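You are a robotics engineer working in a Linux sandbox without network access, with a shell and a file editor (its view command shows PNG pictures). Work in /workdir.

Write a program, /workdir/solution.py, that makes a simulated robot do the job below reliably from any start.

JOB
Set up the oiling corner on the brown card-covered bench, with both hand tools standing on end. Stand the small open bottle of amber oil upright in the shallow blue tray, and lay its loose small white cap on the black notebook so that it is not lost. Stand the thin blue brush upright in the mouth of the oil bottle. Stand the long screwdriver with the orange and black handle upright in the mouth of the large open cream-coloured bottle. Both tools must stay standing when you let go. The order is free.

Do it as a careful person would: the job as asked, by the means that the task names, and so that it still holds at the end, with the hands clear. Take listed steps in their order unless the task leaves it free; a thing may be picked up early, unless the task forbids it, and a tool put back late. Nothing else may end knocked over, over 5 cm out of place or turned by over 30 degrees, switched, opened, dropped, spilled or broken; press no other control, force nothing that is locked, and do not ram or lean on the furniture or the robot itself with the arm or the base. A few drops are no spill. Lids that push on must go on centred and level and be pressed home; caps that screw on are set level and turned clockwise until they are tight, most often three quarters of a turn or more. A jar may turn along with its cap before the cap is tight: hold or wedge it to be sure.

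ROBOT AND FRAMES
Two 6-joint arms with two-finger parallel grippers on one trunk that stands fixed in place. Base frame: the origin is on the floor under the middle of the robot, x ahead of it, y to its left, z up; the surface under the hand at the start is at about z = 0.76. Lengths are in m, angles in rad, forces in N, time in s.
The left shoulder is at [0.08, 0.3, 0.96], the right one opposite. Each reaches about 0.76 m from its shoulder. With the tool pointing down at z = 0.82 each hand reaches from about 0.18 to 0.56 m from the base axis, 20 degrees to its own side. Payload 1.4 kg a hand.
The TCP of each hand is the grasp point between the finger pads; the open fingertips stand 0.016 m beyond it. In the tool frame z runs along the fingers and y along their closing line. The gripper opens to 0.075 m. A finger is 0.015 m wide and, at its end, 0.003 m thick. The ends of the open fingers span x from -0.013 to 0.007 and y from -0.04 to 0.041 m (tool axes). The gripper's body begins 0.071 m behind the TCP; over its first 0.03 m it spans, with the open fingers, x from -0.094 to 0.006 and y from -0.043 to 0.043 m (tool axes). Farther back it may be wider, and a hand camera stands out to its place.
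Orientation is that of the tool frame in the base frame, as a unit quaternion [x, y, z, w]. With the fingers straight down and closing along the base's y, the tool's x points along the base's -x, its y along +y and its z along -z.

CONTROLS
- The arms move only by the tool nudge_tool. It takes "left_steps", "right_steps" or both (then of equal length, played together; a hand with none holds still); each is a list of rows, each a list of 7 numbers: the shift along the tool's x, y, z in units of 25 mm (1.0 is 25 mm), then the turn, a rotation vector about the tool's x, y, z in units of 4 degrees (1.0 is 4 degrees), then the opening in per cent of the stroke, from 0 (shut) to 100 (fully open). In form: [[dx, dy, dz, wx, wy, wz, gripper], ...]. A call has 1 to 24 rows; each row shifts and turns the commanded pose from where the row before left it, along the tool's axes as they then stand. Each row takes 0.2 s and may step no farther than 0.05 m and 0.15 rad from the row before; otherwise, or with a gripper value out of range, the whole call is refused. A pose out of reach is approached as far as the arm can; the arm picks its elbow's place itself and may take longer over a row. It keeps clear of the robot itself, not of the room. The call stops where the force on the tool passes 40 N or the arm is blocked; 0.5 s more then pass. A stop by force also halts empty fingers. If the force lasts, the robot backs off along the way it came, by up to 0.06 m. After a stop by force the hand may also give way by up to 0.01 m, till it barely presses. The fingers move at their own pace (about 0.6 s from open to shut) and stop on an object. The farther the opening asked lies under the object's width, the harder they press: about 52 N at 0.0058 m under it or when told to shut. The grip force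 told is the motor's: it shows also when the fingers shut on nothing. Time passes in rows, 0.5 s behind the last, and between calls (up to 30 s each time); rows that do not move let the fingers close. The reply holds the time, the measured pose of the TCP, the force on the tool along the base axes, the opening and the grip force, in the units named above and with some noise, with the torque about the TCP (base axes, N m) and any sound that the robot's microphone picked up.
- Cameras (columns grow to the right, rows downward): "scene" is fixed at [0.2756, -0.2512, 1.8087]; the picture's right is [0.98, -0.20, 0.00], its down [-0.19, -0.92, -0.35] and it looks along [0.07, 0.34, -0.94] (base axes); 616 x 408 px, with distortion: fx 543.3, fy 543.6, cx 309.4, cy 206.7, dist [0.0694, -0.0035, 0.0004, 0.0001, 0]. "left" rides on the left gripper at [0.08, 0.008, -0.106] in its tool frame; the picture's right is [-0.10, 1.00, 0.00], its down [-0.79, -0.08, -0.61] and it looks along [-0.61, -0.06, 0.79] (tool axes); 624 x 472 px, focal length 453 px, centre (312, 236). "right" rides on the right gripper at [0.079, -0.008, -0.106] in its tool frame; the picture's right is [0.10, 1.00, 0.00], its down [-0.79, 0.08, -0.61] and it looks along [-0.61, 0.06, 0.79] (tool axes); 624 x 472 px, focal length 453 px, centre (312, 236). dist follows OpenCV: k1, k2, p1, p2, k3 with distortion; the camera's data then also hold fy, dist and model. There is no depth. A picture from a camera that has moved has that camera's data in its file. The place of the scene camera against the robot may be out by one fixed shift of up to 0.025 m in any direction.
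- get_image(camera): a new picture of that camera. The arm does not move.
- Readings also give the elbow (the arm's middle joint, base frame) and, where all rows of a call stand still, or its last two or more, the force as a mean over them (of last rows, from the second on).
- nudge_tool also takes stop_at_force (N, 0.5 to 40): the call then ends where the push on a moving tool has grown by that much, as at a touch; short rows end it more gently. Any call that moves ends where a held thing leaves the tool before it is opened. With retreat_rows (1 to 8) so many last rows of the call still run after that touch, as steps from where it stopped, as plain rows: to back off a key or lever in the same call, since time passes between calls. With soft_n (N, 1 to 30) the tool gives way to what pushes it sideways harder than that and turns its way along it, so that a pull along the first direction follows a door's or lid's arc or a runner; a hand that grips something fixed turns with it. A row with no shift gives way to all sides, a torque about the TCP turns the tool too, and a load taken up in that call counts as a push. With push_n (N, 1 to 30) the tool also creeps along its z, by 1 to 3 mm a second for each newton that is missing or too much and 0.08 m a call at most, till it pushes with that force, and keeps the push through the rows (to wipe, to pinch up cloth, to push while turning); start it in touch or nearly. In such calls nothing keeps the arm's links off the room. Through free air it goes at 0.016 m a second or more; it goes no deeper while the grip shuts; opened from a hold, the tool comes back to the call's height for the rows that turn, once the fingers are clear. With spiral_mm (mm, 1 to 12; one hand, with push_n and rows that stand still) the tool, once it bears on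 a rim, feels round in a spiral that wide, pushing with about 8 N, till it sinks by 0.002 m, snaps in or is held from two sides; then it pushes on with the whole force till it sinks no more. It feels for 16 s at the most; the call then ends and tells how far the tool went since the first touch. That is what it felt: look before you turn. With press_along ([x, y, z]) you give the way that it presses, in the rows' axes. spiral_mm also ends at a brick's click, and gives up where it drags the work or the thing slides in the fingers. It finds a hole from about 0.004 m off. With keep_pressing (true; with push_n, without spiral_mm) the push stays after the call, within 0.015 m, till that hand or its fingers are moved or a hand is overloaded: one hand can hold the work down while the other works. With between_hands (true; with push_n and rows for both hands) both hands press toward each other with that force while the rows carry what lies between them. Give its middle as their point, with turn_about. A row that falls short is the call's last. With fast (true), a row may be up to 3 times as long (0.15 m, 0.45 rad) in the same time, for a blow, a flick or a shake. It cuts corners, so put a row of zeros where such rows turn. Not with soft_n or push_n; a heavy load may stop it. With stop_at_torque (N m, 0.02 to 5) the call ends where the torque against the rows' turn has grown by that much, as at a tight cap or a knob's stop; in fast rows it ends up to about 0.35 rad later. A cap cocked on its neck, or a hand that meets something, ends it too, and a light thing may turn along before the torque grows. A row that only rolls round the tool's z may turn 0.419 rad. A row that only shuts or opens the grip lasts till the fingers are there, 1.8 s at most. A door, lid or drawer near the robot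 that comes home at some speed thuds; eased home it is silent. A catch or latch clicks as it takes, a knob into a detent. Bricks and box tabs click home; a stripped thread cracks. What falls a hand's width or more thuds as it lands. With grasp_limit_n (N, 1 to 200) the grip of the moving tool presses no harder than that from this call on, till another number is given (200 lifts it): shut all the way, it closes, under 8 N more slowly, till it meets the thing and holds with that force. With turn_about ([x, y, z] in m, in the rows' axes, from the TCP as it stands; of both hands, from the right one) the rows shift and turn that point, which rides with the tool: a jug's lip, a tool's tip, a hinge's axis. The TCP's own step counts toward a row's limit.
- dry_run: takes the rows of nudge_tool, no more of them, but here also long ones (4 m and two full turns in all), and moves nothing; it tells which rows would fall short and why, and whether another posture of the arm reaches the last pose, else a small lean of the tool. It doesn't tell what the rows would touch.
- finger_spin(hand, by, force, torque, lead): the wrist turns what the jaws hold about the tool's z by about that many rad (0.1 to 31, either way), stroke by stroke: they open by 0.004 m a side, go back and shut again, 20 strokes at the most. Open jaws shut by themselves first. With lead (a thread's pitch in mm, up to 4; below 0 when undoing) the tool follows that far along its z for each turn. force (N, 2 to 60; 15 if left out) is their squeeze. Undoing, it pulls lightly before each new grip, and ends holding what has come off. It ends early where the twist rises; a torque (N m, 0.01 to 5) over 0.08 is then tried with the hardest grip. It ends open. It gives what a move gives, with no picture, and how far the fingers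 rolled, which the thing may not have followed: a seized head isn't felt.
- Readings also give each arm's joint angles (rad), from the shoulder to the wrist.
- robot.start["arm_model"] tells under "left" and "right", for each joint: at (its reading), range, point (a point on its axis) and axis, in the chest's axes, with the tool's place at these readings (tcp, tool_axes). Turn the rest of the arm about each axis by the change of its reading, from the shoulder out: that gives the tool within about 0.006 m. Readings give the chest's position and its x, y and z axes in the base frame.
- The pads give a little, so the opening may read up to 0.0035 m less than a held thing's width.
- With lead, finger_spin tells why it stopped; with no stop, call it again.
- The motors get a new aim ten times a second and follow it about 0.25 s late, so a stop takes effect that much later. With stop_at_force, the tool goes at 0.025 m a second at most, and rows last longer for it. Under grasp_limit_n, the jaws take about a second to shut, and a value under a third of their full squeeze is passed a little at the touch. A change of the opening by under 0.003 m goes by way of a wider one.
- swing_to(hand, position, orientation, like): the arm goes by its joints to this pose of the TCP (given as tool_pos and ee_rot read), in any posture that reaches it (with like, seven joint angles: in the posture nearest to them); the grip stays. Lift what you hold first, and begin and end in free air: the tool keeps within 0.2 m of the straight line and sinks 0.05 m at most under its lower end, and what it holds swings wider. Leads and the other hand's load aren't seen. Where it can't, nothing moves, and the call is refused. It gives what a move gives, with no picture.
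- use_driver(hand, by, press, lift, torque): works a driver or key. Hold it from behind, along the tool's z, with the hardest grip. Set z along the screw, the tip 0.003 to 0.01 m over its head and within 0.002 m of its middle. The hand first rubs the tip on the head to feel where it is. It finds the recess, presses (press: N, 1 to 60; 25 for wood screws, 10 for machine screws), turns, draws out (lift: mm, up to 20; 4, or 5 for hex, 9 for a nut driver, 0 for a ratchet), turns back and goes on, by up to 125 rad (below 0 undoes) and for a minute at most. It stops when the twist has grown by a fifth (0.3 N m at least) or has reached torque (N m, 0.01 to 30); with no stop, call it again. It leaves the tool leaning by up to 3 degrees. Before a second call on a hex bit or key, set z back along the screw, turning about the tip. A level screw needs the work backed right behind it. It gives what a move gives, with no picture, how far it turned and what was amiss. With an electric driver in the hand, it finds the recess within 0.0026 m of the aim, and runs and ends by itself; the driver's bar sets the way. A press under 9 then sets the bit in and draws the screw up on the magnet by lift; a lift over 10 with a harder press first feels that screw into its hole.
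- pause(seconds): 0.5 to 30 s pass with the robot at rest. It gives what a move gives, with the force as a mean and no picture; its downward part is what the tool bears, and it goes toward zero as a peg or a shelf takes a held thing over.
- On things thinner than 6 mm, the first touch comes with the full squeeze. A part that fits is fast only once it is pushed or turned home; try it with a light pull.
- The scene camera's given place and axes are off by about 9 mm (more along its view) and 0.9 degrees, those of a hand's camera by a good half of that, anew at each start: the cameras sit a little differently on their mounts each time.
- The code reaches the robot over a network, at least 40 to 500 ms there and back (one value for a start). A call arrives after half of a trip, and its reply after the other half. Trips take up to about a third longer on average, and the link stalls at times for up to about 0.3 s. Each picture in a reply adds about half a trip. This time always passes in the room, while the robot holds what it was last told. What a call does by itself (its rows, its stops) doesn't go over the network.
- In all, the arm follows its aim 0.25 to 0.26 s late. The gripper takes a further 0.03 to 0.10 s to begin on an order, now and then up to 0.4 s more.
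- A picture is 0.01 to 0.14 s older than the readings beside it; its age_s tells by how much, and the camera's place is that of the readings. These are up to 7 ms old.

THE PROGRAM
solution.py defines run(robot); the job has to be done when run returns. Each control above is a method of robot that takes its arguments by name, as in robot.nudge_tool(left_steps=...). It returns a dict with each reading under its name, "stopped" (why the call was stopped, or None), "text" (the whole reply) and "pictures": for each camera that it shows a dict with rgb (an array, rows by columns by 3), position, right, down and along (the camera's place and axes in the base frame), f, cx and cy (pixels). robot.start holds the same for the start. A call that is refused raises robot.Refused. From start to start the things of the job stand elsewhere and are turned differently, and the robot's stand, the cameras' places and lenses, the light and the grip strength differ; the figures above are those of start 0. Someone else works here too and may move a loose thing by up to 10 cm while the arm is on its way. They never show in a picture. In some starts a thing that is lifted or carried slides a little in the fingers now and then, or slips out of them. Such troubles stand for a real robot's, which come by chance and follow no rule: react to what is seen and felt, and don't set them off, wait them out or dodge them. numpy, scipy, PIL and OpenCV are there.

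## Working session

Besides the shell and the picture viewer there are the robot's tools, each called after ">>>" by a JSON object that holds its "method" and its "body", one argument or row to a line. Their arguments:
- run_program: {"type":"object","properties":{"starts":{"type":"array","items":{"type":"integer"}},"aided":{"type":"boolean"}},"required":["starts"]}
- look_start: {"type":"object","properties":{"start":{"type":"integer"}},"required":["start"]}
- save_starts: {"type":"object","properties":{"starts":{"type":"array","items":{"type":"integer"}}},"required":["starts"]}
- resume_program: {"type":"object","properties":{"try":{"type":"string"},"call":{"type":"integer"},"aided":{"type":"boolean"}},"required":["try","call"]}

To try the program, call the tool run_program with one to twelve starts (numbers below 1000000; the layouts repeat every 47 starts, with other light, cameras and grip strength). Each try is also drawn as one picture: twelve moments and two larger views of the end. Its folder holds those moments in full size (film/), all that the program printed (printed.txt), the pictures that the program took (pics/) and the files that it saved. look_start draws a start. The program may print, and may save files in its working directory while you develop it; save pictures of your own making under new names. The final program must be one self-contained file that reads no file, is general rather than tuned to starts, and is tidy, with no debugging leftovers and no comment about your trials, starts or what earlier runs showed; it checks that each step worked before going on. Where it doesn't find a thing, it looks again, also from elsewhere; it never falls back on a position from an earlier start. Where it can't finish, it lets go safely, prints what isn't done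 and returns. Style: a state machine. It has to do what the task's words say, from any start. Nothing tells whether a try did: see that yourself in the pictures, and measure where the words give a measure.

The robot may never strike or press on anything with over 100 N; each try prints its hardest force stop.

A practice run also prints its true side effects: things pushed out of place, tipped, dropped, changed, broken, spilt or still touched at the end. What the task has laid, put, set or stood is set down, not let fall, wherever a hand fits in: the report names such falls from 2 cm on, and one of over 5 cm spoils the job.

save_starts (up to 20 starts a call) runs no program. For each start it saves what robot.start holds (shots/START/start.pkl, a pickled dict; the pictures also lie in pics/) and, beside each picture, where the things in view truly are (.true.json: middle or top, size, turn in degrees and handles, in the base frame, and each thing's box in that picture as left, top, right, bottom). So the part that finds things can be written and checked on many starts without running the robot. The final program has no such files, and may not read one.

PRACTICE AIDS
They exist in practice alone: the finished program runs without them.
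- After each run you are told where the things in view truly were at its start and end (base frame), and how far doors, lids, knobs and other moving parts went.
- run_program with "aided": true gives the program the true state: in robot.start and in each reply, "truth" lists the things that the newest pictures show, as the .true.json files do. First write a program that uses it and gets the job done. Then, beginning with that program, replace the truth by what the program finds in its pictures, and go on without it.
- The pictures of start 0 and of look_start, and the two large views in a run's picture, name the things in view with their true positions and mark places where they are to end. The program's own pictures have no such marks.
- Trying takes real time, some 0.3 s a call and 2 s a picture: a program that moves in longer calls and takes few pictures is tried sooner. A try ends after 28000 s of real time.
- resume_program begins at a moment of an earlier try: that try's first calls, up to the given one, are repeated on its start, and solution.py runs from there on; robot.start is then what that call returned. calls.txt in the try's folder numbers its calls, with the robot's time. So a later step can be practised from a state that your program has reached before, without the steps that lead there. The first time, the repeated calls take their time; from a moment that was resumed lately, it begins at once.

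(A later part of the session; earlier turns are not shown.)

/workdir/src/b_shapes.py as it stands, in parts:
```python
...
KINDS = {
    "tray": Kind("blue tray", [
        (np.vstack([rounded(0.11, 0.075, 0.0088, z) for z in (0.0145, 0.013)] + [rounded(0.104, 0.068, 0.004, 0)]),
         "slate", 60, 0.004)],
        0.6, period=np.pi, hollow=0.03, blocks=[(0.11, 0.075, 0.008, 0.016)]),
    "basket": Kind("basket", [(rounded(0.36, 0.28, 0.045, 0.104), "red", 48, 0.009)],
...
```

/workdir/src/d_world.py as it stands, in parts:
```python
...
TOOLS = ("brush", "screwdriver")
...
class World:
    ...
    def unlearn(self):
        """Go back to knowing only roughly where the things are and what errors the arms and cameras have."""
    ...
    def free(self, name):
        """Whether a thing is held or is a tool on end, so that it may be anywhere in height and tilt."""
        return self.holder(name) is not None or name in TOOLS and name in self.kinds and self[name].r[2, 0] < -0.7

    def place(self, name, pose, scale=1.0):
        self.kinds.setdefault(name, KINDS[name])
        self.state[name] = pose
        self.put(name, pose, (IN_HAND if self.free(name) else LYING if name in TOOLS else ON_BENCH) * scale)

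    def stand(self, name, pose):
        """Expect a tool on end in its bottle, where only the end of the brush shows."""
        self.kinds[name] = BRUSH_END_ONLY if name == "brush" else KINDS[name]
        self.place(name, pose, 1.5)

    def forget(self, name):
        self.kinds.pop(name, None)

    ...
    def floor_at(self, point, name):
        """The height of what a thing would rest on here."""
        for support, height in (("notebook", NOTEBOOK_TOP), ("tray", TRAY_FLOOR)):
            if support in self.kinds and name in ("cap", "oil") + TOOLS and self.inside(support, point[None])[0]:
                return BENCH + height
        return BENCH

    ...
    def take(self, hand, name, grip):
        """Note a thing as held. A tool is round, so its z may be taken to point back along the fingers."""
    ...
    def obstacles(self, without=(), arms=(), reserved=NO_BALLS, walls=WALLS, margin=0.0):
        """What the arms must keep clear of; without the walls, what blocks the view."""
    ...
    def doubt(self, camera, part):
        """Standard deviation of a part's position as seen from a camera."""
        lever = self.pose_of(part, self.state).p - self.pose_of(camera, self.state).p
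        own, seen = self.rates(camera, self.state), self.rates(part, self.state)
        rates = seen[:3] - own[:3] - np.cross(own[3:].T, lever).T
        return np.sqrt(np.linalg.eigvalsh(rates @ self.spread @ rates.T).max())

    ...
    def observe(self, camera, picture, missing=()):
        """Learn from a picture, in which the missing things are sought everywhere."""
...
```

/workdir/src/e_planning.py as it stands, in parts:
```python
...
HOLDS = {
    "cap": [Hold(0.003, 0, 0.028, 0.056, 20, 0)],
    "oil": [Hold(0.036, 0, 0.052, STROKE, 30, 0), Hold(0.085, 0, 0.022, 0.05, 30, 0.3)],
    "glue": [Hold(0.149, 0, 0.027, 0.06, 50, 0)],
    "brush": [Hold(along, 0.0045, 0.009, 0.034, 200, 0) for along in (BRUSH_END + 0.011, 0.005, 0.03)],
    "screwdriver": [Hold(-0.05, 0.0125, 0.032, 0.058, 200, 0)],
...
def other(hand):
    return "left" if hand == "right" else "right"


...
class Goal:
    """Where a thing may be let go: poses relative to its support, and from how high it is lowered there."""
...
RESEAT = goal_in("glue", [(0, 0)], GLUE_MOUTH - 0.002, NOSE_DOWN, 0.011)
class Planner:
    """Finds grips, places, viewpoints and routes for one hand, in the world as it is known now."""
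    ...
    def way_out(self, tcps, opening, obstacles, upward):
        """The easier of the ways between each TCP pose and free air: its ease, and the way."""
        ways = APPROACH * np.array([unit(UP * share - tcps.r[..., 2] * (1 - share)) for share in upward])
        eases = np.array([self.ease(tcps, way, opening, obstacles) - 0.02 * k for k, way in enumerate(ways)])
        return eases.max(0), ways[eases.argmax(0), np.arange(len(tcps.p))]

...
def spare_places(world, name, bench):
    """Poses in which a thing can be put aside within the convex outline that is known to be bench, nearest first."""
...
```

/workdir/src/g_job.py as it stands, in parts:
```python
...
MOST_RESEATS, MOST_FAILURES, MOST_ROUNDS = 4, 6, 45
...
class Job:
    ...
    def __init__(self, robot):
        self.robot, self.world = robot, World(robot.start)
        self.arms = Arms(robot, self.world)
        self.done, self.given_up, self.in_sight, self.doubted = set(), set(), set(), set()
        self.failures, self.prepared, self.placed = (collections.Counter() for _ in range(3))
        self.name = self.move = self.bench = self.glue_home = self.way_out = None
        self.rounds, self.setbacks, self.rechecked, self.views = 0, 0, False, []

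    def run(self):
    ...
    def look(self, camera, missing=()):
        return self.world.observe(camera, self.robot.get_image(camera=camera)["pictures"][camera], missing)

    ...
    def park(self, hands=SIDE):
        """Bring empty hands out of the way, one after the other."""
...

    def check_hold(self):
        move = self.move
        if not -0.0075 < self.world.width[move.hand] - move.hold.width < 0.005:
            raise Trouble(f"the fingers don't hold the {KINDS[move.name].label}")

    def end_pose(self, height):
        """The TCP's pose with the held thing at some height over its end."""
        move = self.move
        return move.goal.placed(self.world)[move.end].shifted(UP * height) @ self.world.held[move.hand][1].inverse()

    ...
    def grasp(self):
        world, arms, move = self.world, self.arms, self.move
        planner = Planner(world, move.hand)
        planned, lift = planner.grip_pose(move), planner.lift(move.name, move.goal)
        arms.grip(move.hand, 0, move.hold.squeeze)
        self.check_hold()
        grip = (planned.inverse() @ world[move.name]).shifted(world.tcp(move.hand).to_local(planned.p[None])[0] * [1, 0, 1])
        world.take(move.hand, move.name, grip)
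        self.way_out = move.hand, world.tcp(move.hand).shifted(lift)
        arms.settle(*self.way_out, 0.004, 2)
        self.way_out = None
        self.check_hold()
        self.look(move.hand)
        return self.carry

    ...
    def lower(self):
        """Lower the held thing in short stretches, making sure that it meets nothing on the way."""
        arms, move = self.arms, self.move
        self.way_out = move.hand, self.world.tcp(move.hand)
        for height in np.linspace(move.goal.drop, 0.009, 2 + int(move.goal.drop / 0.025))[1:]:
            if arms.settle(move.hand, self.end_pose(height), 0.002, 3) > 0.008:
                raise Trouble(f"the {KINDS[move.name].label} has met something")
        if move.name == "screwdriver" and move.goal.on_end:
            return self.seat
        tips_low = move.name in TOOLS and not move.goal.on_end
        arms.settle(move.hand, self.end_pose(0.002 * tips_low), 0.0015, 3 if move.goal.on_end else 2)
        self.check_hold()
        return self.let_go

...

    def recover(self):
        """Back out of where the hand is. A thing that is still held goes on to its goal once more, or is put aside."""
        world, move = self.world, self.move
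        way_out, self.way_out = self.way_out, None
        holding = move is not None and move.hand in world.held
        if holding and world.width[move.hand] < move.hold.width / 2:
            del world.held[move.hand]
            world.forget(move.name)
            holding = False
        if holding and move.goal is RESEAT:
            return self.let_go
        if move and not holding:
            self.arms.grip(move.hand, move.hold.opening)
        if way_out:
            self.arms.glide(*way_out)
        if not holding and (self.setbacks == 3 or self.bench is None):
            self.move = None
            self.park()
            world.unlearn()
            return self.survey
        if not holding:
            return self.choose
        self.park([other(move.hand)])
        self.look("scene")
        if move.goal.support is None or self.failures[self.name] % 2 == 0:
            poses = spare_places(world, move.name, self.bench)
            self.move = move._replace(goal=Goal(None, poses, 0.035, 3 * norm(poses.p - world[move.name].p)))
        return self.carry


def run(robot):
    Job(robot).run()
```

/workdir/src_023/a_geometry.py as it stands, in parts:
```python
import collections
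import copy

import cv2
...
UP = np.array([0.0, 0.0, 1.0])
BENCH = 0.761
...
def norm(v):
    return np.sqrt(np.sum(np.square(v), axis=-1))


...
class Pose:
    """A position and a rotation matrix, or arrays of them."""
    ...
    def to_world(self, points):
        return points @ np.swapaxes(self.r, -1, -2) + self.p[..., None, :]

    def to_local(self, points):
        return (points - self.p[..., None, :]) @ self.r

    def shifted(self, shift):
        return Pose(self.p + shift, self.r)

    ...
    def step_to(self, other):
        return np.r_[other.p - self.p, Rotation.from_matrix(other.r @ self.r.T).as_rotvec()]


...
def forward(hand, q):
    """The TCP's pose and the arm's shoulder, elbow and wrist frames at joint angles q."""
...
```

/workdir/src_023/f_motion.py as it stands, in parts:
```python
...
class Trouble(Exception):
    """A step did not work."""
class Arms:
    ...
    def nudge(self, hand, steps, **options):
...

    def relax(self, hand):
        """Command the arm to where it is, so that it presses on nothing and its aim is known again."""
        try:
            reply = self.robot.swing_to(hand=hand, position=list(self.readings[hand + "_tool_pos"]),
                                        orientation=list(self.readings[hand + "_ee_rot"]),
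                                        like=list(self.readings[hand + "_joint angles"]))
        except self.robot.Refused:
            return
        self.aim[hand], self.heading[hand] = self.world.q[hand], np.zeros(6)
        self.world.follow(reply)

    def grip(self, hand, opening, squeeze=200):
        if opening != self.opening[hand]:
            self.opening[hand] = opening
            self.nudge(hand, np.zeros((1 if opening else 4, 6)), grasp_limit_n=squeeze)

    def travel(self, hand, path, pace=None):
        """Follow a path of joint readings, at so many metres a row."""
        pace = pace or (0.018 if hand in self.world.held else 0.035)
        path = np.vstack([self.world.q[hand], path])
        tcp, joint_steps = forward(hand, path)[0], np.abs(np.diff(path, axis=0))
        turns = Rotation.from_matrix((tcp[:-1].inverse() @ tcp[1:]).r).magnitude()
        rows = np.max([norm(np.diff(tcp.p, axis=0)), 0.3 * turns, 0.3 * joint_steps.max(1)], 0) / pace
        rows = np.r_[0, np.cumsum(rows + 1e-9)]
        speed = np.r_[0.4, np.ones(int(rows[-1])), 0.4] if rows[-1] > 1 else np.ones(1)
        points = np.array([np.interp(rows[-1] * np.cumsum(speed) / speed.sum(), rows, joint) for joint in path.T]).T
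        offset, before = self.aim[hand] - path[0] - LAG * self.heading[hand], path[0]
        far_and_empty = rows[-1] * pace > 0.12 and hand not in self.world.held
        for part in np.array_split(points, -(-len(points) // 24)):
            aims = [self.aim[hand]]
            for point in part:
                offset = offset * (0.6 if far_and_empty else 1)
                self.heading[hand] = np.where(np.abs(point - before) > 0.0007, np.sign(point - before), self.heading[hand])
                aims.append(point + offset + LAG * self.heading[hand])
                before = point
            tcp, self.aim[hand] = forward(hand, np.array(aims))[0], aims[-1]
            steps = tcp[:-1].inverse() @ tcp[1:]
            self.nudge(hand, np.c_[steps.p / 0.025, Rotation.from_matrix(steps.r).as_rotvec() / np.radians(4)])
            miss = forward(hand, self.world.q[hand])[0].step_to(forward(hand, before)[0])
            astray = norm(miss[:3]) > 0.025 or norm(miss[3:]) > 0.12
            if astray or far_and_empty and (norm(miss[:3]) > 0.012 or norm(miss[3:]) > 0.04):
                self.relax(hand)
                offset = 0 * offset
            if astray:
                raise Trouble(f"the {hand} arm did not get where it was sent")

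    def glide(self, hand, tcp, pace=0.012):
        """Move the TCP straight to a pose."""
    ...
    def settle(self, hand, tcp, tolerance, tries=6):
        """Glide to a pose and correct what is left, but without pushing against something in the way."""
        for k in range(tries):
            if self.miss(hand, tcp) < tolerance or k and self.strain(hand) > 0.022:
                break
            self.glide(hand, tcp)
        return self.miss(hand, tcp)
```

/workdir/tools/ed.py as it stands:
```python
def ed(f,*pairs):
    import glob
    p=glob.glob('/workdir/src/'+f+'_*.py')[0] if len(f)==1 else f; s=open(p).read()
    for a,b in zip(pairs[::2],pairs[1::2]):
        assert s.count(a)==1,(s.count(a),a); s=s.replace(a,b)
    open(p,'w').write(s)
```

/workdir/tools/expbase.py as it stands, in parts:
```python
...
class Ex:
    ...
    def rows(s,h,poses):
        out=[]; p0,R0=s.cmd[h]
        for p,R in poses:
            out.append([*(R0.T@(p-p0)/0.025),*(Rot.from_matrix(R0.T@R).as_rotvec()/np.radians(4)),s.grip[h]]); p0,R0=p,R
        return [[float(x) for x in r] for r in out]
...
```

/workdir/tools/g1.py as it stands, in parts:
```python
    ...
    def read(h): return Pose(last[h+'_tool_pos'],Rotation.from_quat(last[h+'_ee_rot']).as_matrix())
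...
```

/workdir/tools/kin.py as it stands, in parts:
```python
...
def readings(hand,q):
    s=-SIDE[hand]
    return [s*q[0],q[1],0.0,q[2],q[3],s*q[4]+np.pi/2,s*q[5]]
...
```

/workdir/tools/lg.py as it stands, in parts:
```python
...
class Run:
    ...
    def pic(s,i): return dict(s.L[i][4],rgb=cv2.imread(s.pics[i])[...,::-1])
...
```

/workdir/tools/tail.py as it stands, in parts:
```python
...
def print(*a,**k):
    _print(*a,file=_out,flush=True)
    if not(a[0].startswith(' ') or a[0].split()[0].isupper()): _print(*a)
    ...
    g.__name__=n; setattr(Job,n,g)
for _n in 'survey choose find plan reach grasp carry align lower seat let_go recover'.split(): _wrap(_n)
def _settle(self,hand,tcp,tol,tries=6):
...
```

View /workdir/viz/s70.png

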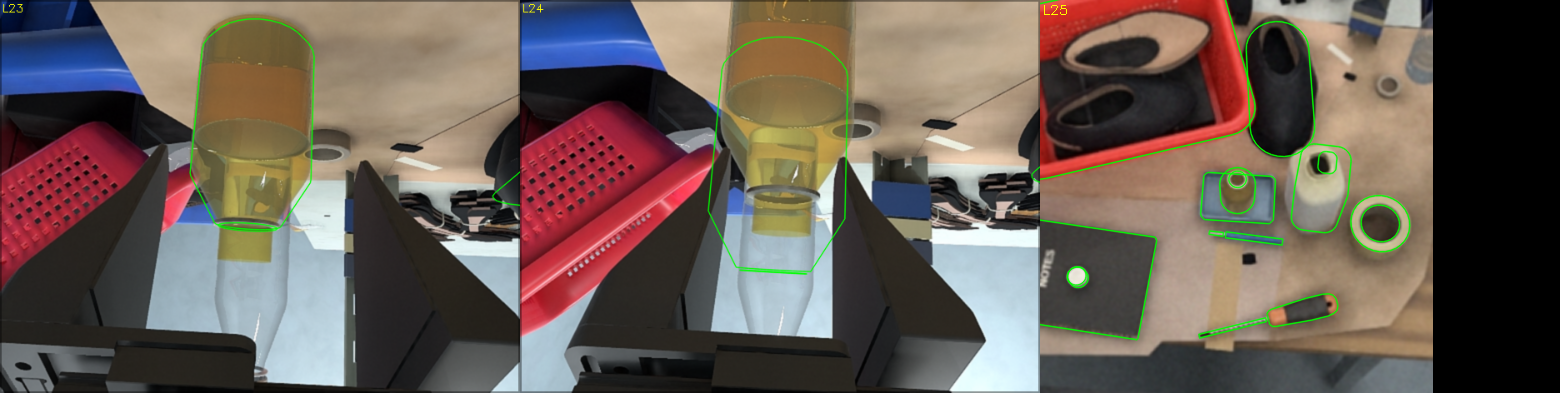

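```bash
cd /workdir/tools; export OMP_NUM_THREADS=1 OPENBLAS_NUM_THREADS=1; cat > t_slip.py <<'EOF'
exec(open('/workdir/tools/lg.py').read())
tot=collections.Counter()
for d in sorted(x.split('/')[-1] for a in sys.argv[1:] for x in glob.glob('/workdir/runs/'+a+('' if 'start' in a else '*')) if glob.glob(x+'/log.pkl')):
    R=Run(d); prev={}; st=None
    for e in R.log:
        if e[0]=='state': st=e
        if e[0]!='reply': continue
        h='left' if 'left_steps' in e[2] else 'right'; rows=e[2][h+'_steps']; a=e[3]
        if rows[-1][6]>0: prev.pop(h,None); continue
        w,f,z=a[h+'_width'],a[h+'_gripper_force'],a[h+'_tool_pos'][2]
        if h not in prev: prev[h]=(w,f,z,a['time'],st[3]); tot[st[3]]+=1; continue
        w0,f0,z0,t0,n=prev[h]
        if abs(w-w0)>.002 or f<.6*f0 or a['stopped']:
            print(d[:3],d[9:],'c%d'%e[1],st[2],n,'rows',len(rows),'w %.1f->%.1f f %.0f->%.0f dz %.0f t+%.1f'%(w0*1e3,w*1e3,f0,f,(z-z0)*1e3,a['time']-t0),(a['stopped'] or '')[:18],[l[:60] for l in a['text'].split('\n') if 'sound' in l.lower() or 'heard' in l.lower()])
            prev[h]=(w,max(f,f0),z0,t0,n)
print(tot)
EOF
python t_slip.py 017 018 021 022 023 024 025 026 | cut -c1-170; grep -v "^      settle" ../runs/026_start54/dev.txt | grep -B3 -A8 "^carry\|^grasp" | cut -c1-140 | head -50
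```

```text
017 14 c105 carry oil rows 22 w 21.1->0.0 f 30->10 dz 102 t+6.5 stopped in row 7 ( []
018 10 c191 lower brush rows 1 w 7.5->7.5 f 52->52 dz -0 t+11.3 stopped in row 1 ( []
018 13 c88 carry oil rows 16 w 50.5->25.5 f 31->0 dz 57 t+4.5 stopped in row 6 ( []
018 13 c220 grasp screwdriver rows 6 w 32.5->28.4 f 53->53 dz 37 t+2.1  []
018 5 c222 carry screwdriver rows 23 w 32.8->0.0 f 51->39 dz 60 t+7.5 stopped in row 13  []
018 5 c234 grasp screwdriver rows 5 w 32.8->0.0 f 50->40 dz 38 t+2.7 stopped in row 5 ( []
021 5 c83 carry oil rows 21 w 21.8->0.0 f 30->13 dz 79 t+5.4 stopped in row 12  []
026 54 c104 carry oil rows 19 w 21.2->0.0 f 26->3 dz 105 t+5.5 stopped in row 8 ( []
026 54 c250 carry screwdriver rows 19 w 32.8->0.0 f 54->42 dz 92 t+7.0 stopped in row 9 ( []
026 54 c263 grasp screwdriver rows 5 w 32.8->0.0 f 54->39 dz 37 t+1.9  []
026 70 c66 grasp oil rows 1 w 50.1->50.4 f 26->0 dz 29 t+2.8  []
026 70 c68 carry oil rows 14 w 50.4->21.2 f 26->26 dz 163 t+7.9  []
Counter({'screwdriver': 176, 'oil': 77, 'brush': 76, 'cap': 59})
   L32 c103 r 
CARRY oil c103 t249 cpu50 width 0.0212 
      TEXT ["right joints allow a turn about the tool's z of: [1.745, -2.269]", 'stopped in row 8 (right hand): the held thing left the tool
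carry: the right arm stopped: stopped in row 8 (right hand): the held thing left the tool; the commanded pose is now the measured one
RECOVER oil c104 t252 cpu51  
CHOOSE oil c105 t254 cpu51  
   L33 c107 s tra+0.97/1.0 not+0.99/0.9 glu+0.88/1.0 oil!0.75/0.0 cap+0.96/1.0 scr+0.82/1.0 bru+0.88/1.0
FIND oil c107 t258 cpu52  
PLAN oil c107 t258 cpu52  
REACH oil c107 t258 cpu56 right oil m1.42 w22 tilt40 
   L34 c109 s tra+0.97/0.8 not+0.99/0.9 glu+0.90/0.8 cap+0.96/1.0 scr+0.82/1.0 bru+0.87/1.0
   L35 c110 r glu-0.37/0.3 oil+0.76/0.7
--
   L66 c249 r not+0.87/0.4 scr+0.76/0.8
CARRY screwdriver c249 t548 cpu96 width 0.0328 
      TEXT ["right joints allow a turn about the tool's z of: [3.491, -0.698]", 'stopped in row 9 (right hand): the held thing left the tool
carry: the right arm stopped: stopped in row 9 (right hand): the held thing left the tool; the commanded pose is now the measured one
RECOVER screwdriver c250 t552 cpu97  
CHOOSE screwdriver c251 t553 cpu97  
   L67 c254 s tra+0.97/0.9 not+0.99/0.9 glu+0.88/1.0 oil+0.72/0.7 cap+0.97/1.0 scr!0.84/0.0 bru+0.96/0.7
FIND screwdriver c254 t560 cpu98  
PLAN screwdriver c254 t560 cpu98  
REACH screwdriver c254 t560 cpu100 right screwdriver m1.80 w32 tilt9 
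   L68 c256 s tra+0.97/0.9 not+0.99/0.9 glu+0.85/1.0 oil+0.71/0.7 cap+0.96/1.0 scr+0.67/0.4 bru+0.93/0.7
   L69 c257 r tra+0.85/0.4 scr+0.94/0.7
   L70 c259 r tra~0.58/0.2 scr+0.94/0.8
GRASP screwdriver c261 t575 cpu101  
grasp: the fingers don't hold the screwdriver
RECOVER screwdriver c263 t579 cpu101  
CHOOSE screwdriver c264 t581 cpu101  
   L71 c266 s tra+0.97/0.9 not+0.99/0.9 glu+0.88/1.0 oil+0.71/0.7 cap+0.97/1.0 scr!0.83/0.0 bru+0.96/0.7
FIND screwdriver c266 t585 cpu101  
PLAN screwdriver c266 t585 cpu101  
REACH screwdriver c266 t585 cpu103 right screwdriver m1.71 w32 tilt20 
   L72 c269 s tra+0.97/0.6 not+0.99/0.9 glu+0.85/1.0 oil+0.73/0.6 cap+0.96/1.0 scr+0.72/0.4 bru+0.88/0.7
   L73 c270 r tra+0.80/0.3 not+0.85/0.4 scr+0.82/1.0
```

```bash
cd /workdir/tools; cat > e1.py <<'EOF'
from ed import ed
s=open('/workdir/src/g_job.py').read()
old=s[s.index('    def recover(self):'):s.index('def run(robot):')]
ed('g',old,'''    def recover(self):
        """Back out of where the hand is. After several setbacks in a row, everything is measured anew."""
        if self.move and self.move.hand in self.world.held:
            return self.rescue
        way_out, self.way_out = self.way_out, None
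        if self.move:
            self.arms.grip(self.move.hand, self.move.hold.opening)
        if way_out:
            self.arms.glide(*way_out)
        if self.setbacks % 4 == 3 or self.bench is None:
            self.move = None
            self.park()
            self.world.unlearn()
            return self.survey
        return self.choose

    def rescue(self):
        """A thing that is still well held goes on to its goal once more, or is put aside."""
        world, move = self.world, self.move
        way_out, self.way_out = self.way_out, None
        self.arms.rest(move.hand)
        hold = next(filter(self.holds, [move.hold] + HOLDS[move.name]), None)
        if not hold or self.lifting or move.goal is RESEAT or self.setbacks > 6 or self.rounds > MOST_ROUNDS:
            return self.set_down
        if hold is not move.hold:
            # The bottle has slid down, and the fingers have caught it by the neck.
            world.take(move.hand, move.name, world.held[move.hand][1] @ Pose(UP * (move.hold.along - hold.along)))
            self.move = move = move._replace(hold=hold)
        if way_out:
            self.arms.glide(*way_out)
        self.park([other(move.hand)])
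        self.look("scene")
        if move.goal.support is None or self.failures[self.name] % 2 == 0:
            poses = spare_places(world, move.name, self.bench)
            self.move = move._replace(goal=Goal(None, poses, 0.035, 3 * norm(poses.p - world[move.name].p)))
        return self.carry

    def set_down(self):
        """Lower what the fingers may still hold until it rests on something, and let go of it there."""
        world, arms, move = self.world, self.arms, self.move
        start, lost = world.tcp(move.hand), world.width[move.hand] < 0.003
        height = world[move.name].to_world(KINDS[move.name].points)[:, 2].min() - BENCH
        with contextlib.suppress(Trouble):
            for depth in [] if lost else np.linspace(0, height, 2 + int(max(height, 0) / 0.012))[1:]:
                if arms.settle(move.hand, start.shifted(-UP * depth), 0.003, 2) > 0.007:
                    arms.relax(move.hand)
                    break
        del world.held[move.hand]
        tcp, pose = world.tcp(move.hand), world[move.name]
        planner = Planner(world, move.hand)
        ways = planner.way_out(tcp[None], move.hold.opening, planner.obstacles([move.name]), (0.5, 0, 1))[1]
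        self.way_out, self.lifting = (move.hand, tcp.shifted(ways[0])), False
        if world.free(move.name):
            world.stand(move.name, pose)
        elif lost or move.name in TOOLS:
            world.forget(move.name)
        else:
            world.place(move.name, Pose([*pose.p[:2], world.floor_at(pose.p, move.name)], pose.r))
        return self.recover


''',
'''    def check_hold(self):
        move = self.move
        if not -0.0075 < self.world.width[move.hand] - move.hold.width < 0.005:
            raise Trouble(f"the fingers don't hold the {KINDS[move.name].label}")
''','''    def holds(self, hold):
        """Whether the opening of the fingers is that of this hold."""
        return max(hold.width - 0.0075, 0.003) < self.world.width[self.move.hand] < hold.width + 0.005

    def check_hold(self):
        if not self.holds(self.move.hold):
            raise Trouble(f"the fingers don't hold the {KINDS[self.move.name].label}")
''',
'''        self.way_out = move.hand, world.tcp(move.hand).shifted(lift)
        arms.settle(*self.way_out, 0.004, 2)
        self.way_out = None
        self.check_hold()
''','''        self.way_out, self.lifting = None, True
        arms.settle(move.hand, world.tcp(move.hand).shifted(lift), 0.004, 2)
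        self.check_hold()
        self.lifting = False
''',
'''        self.rounds, self.setbacks, self.rechecked, self.views = 0, 0, False, []
''','''        self.rounds, self.setbacks, self.views = 0, 0, []
        self.rechecked = self.lifting = False
''',
'''        arms.settle(move.hand, self.end_pose(0.002 * tips_low), 0.0015, 3 if move.goal.on_end else 2)
        self.check_hold()
''','''        miss = arms.settle(move.hand, self.end_pose(0.002 * tips_low), 0.0015, 3 if move.goal.on_end else 2)
        if miss > 0.008 and not self.setbacks:
            raise Trouble(f"the {KINDS[move.name].label} does not go all the way down")
        self.check_hold()
''')
ed('a','import collections\n','import collections\nimport contextlib\n')
ed('f','''    def relax(self, hand):''','''    def rest(self, hand):
        """Let the arm and its fingers come to rest."""
        self.nudge(hand, np.zeros((4, 6)))

    def relax(self, hand):''',
'''        far_and_empty = rows[-1] * pace > 0.12 and hand not in self.world.held
        for part in np.array_split(points, -(-len(points) // 24)):
            aims = [self.aim[hand]]
''','''        far_and_empty = rows[-1] * pace > 0.12 and not holding
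        for part in np.array_split(points, -(-len(points) // (8 if holding else 24))):
            aims, width = [self.aim[hand]], self.world.width[hand]
''','''        pace = pace or (0.018 if hand in self.world.held else 0.035)
''','''        holding = hand in self.world.held
        pace = pace or (0.018 if holding else 0.035)
''','''            miss = forward(hand, self.world.q[hand])[0].step_to(forward(hand, before)[0])
''','''            if holding and (abs(self.world.width[hand] - width) > 0.006 or self.readings[hand + "_gripper_force"] < 5):
                raise Trouble(f"the {hand} hand's load has slipped")
            miss = forward(hand, self.world.q[hand])[0].step_to(forward(hand, before)[0])
''')
EOF
python e1.py; rm e1.py; sed -i 's/let_go recover/let_go recover rescue set_down/' tail.py; cd ..; tools/build.sh; cd tools; export OMP_NUM_THREADS=1 OPENBLAS_NUM_THREADS=1; python - <<'EOF'
exec(open('/workdir/tools/lg.py').read())
# the fingers with the new search, replayed on the three bad hands
for d,h in (('026_start48','left'),('021_start8','right'),('026_start70','right'),('026_start61','left')):
    R=Run(d); W=R.world(0); out=[]
    for i in range(13):
        e=R.L[i]; W.q,W.width=dict(e[5]['q']),dict(e[5]['width']); W.observe(e[2],R.pic(i),e[3])
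        tip=np.array([[0.002,0,.014]]); p=W[h+' mount'].to_local(tip)[0]; p0=W.mounts[h].to_local(tip)[0]
        if e[2]==h: out.append('%s/%.1f'%(((p*p0[2]/p[2]-p0)[:2]*1e3).round(1),W.doubt(h,h+' fingers')*1e3))
    print(d,h,*out)
EOF
```

```text
1769 solution.py
026_start48 left [-2.1  0.7]/4.4 [-0.8 -0.1]/3.7 [-1.6  0. ]/3.4 [-0.5  1.3]/0.4 [-0.5  1.3]/0.4
021_start8 right [ 1.1 -1.4]/4.2 [-1.2  0.9]/0.4 [-1.2  0.8]/0.4 [-1.3  0.8]/0.4 [-1.3  0.8]/0.3
026_start70 right [-1.5  2. ]/4.5 [-0.5 -4.3]/4.1 [2.2 1.1]/0.4 [2.2 1.1]/0.4 [2.2 1. ]/0.4
026_start61 left [-2.6 -0.1]/4.6 [-0.6 -0.7]/0.4 [-0.6 -0.8]/0.4 [-0.6 -0.8]/0.4 [-0.6 -0.8]/0.4
```

```bash
cd /workdir; ls; wc -l src/*.py solution.py; cat tools/build.sh
```

```text
__pycache__
pics
runs
shots
solution.py
src
src_018
src_021
src_023
start0
tools
viz
   142 src/a_geometry.py
   120 src/b_shapes.py
   186 src/c_vision.py
   431 src/d_world.py
   302 src/e_planning.py
   108 src/f_motion.py
   429 src/g_job.py
  1769 solution.py
  3487 total
#!/bin/bash
# build.sh [final]
cd /workdir; cat src/*.py > solution.py; [ "$1" = final ] || cat tools/tail.py >> solution.py; python -c "import ast;ast.parse(open('solution.py').read())" && wc -l solution.py
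```

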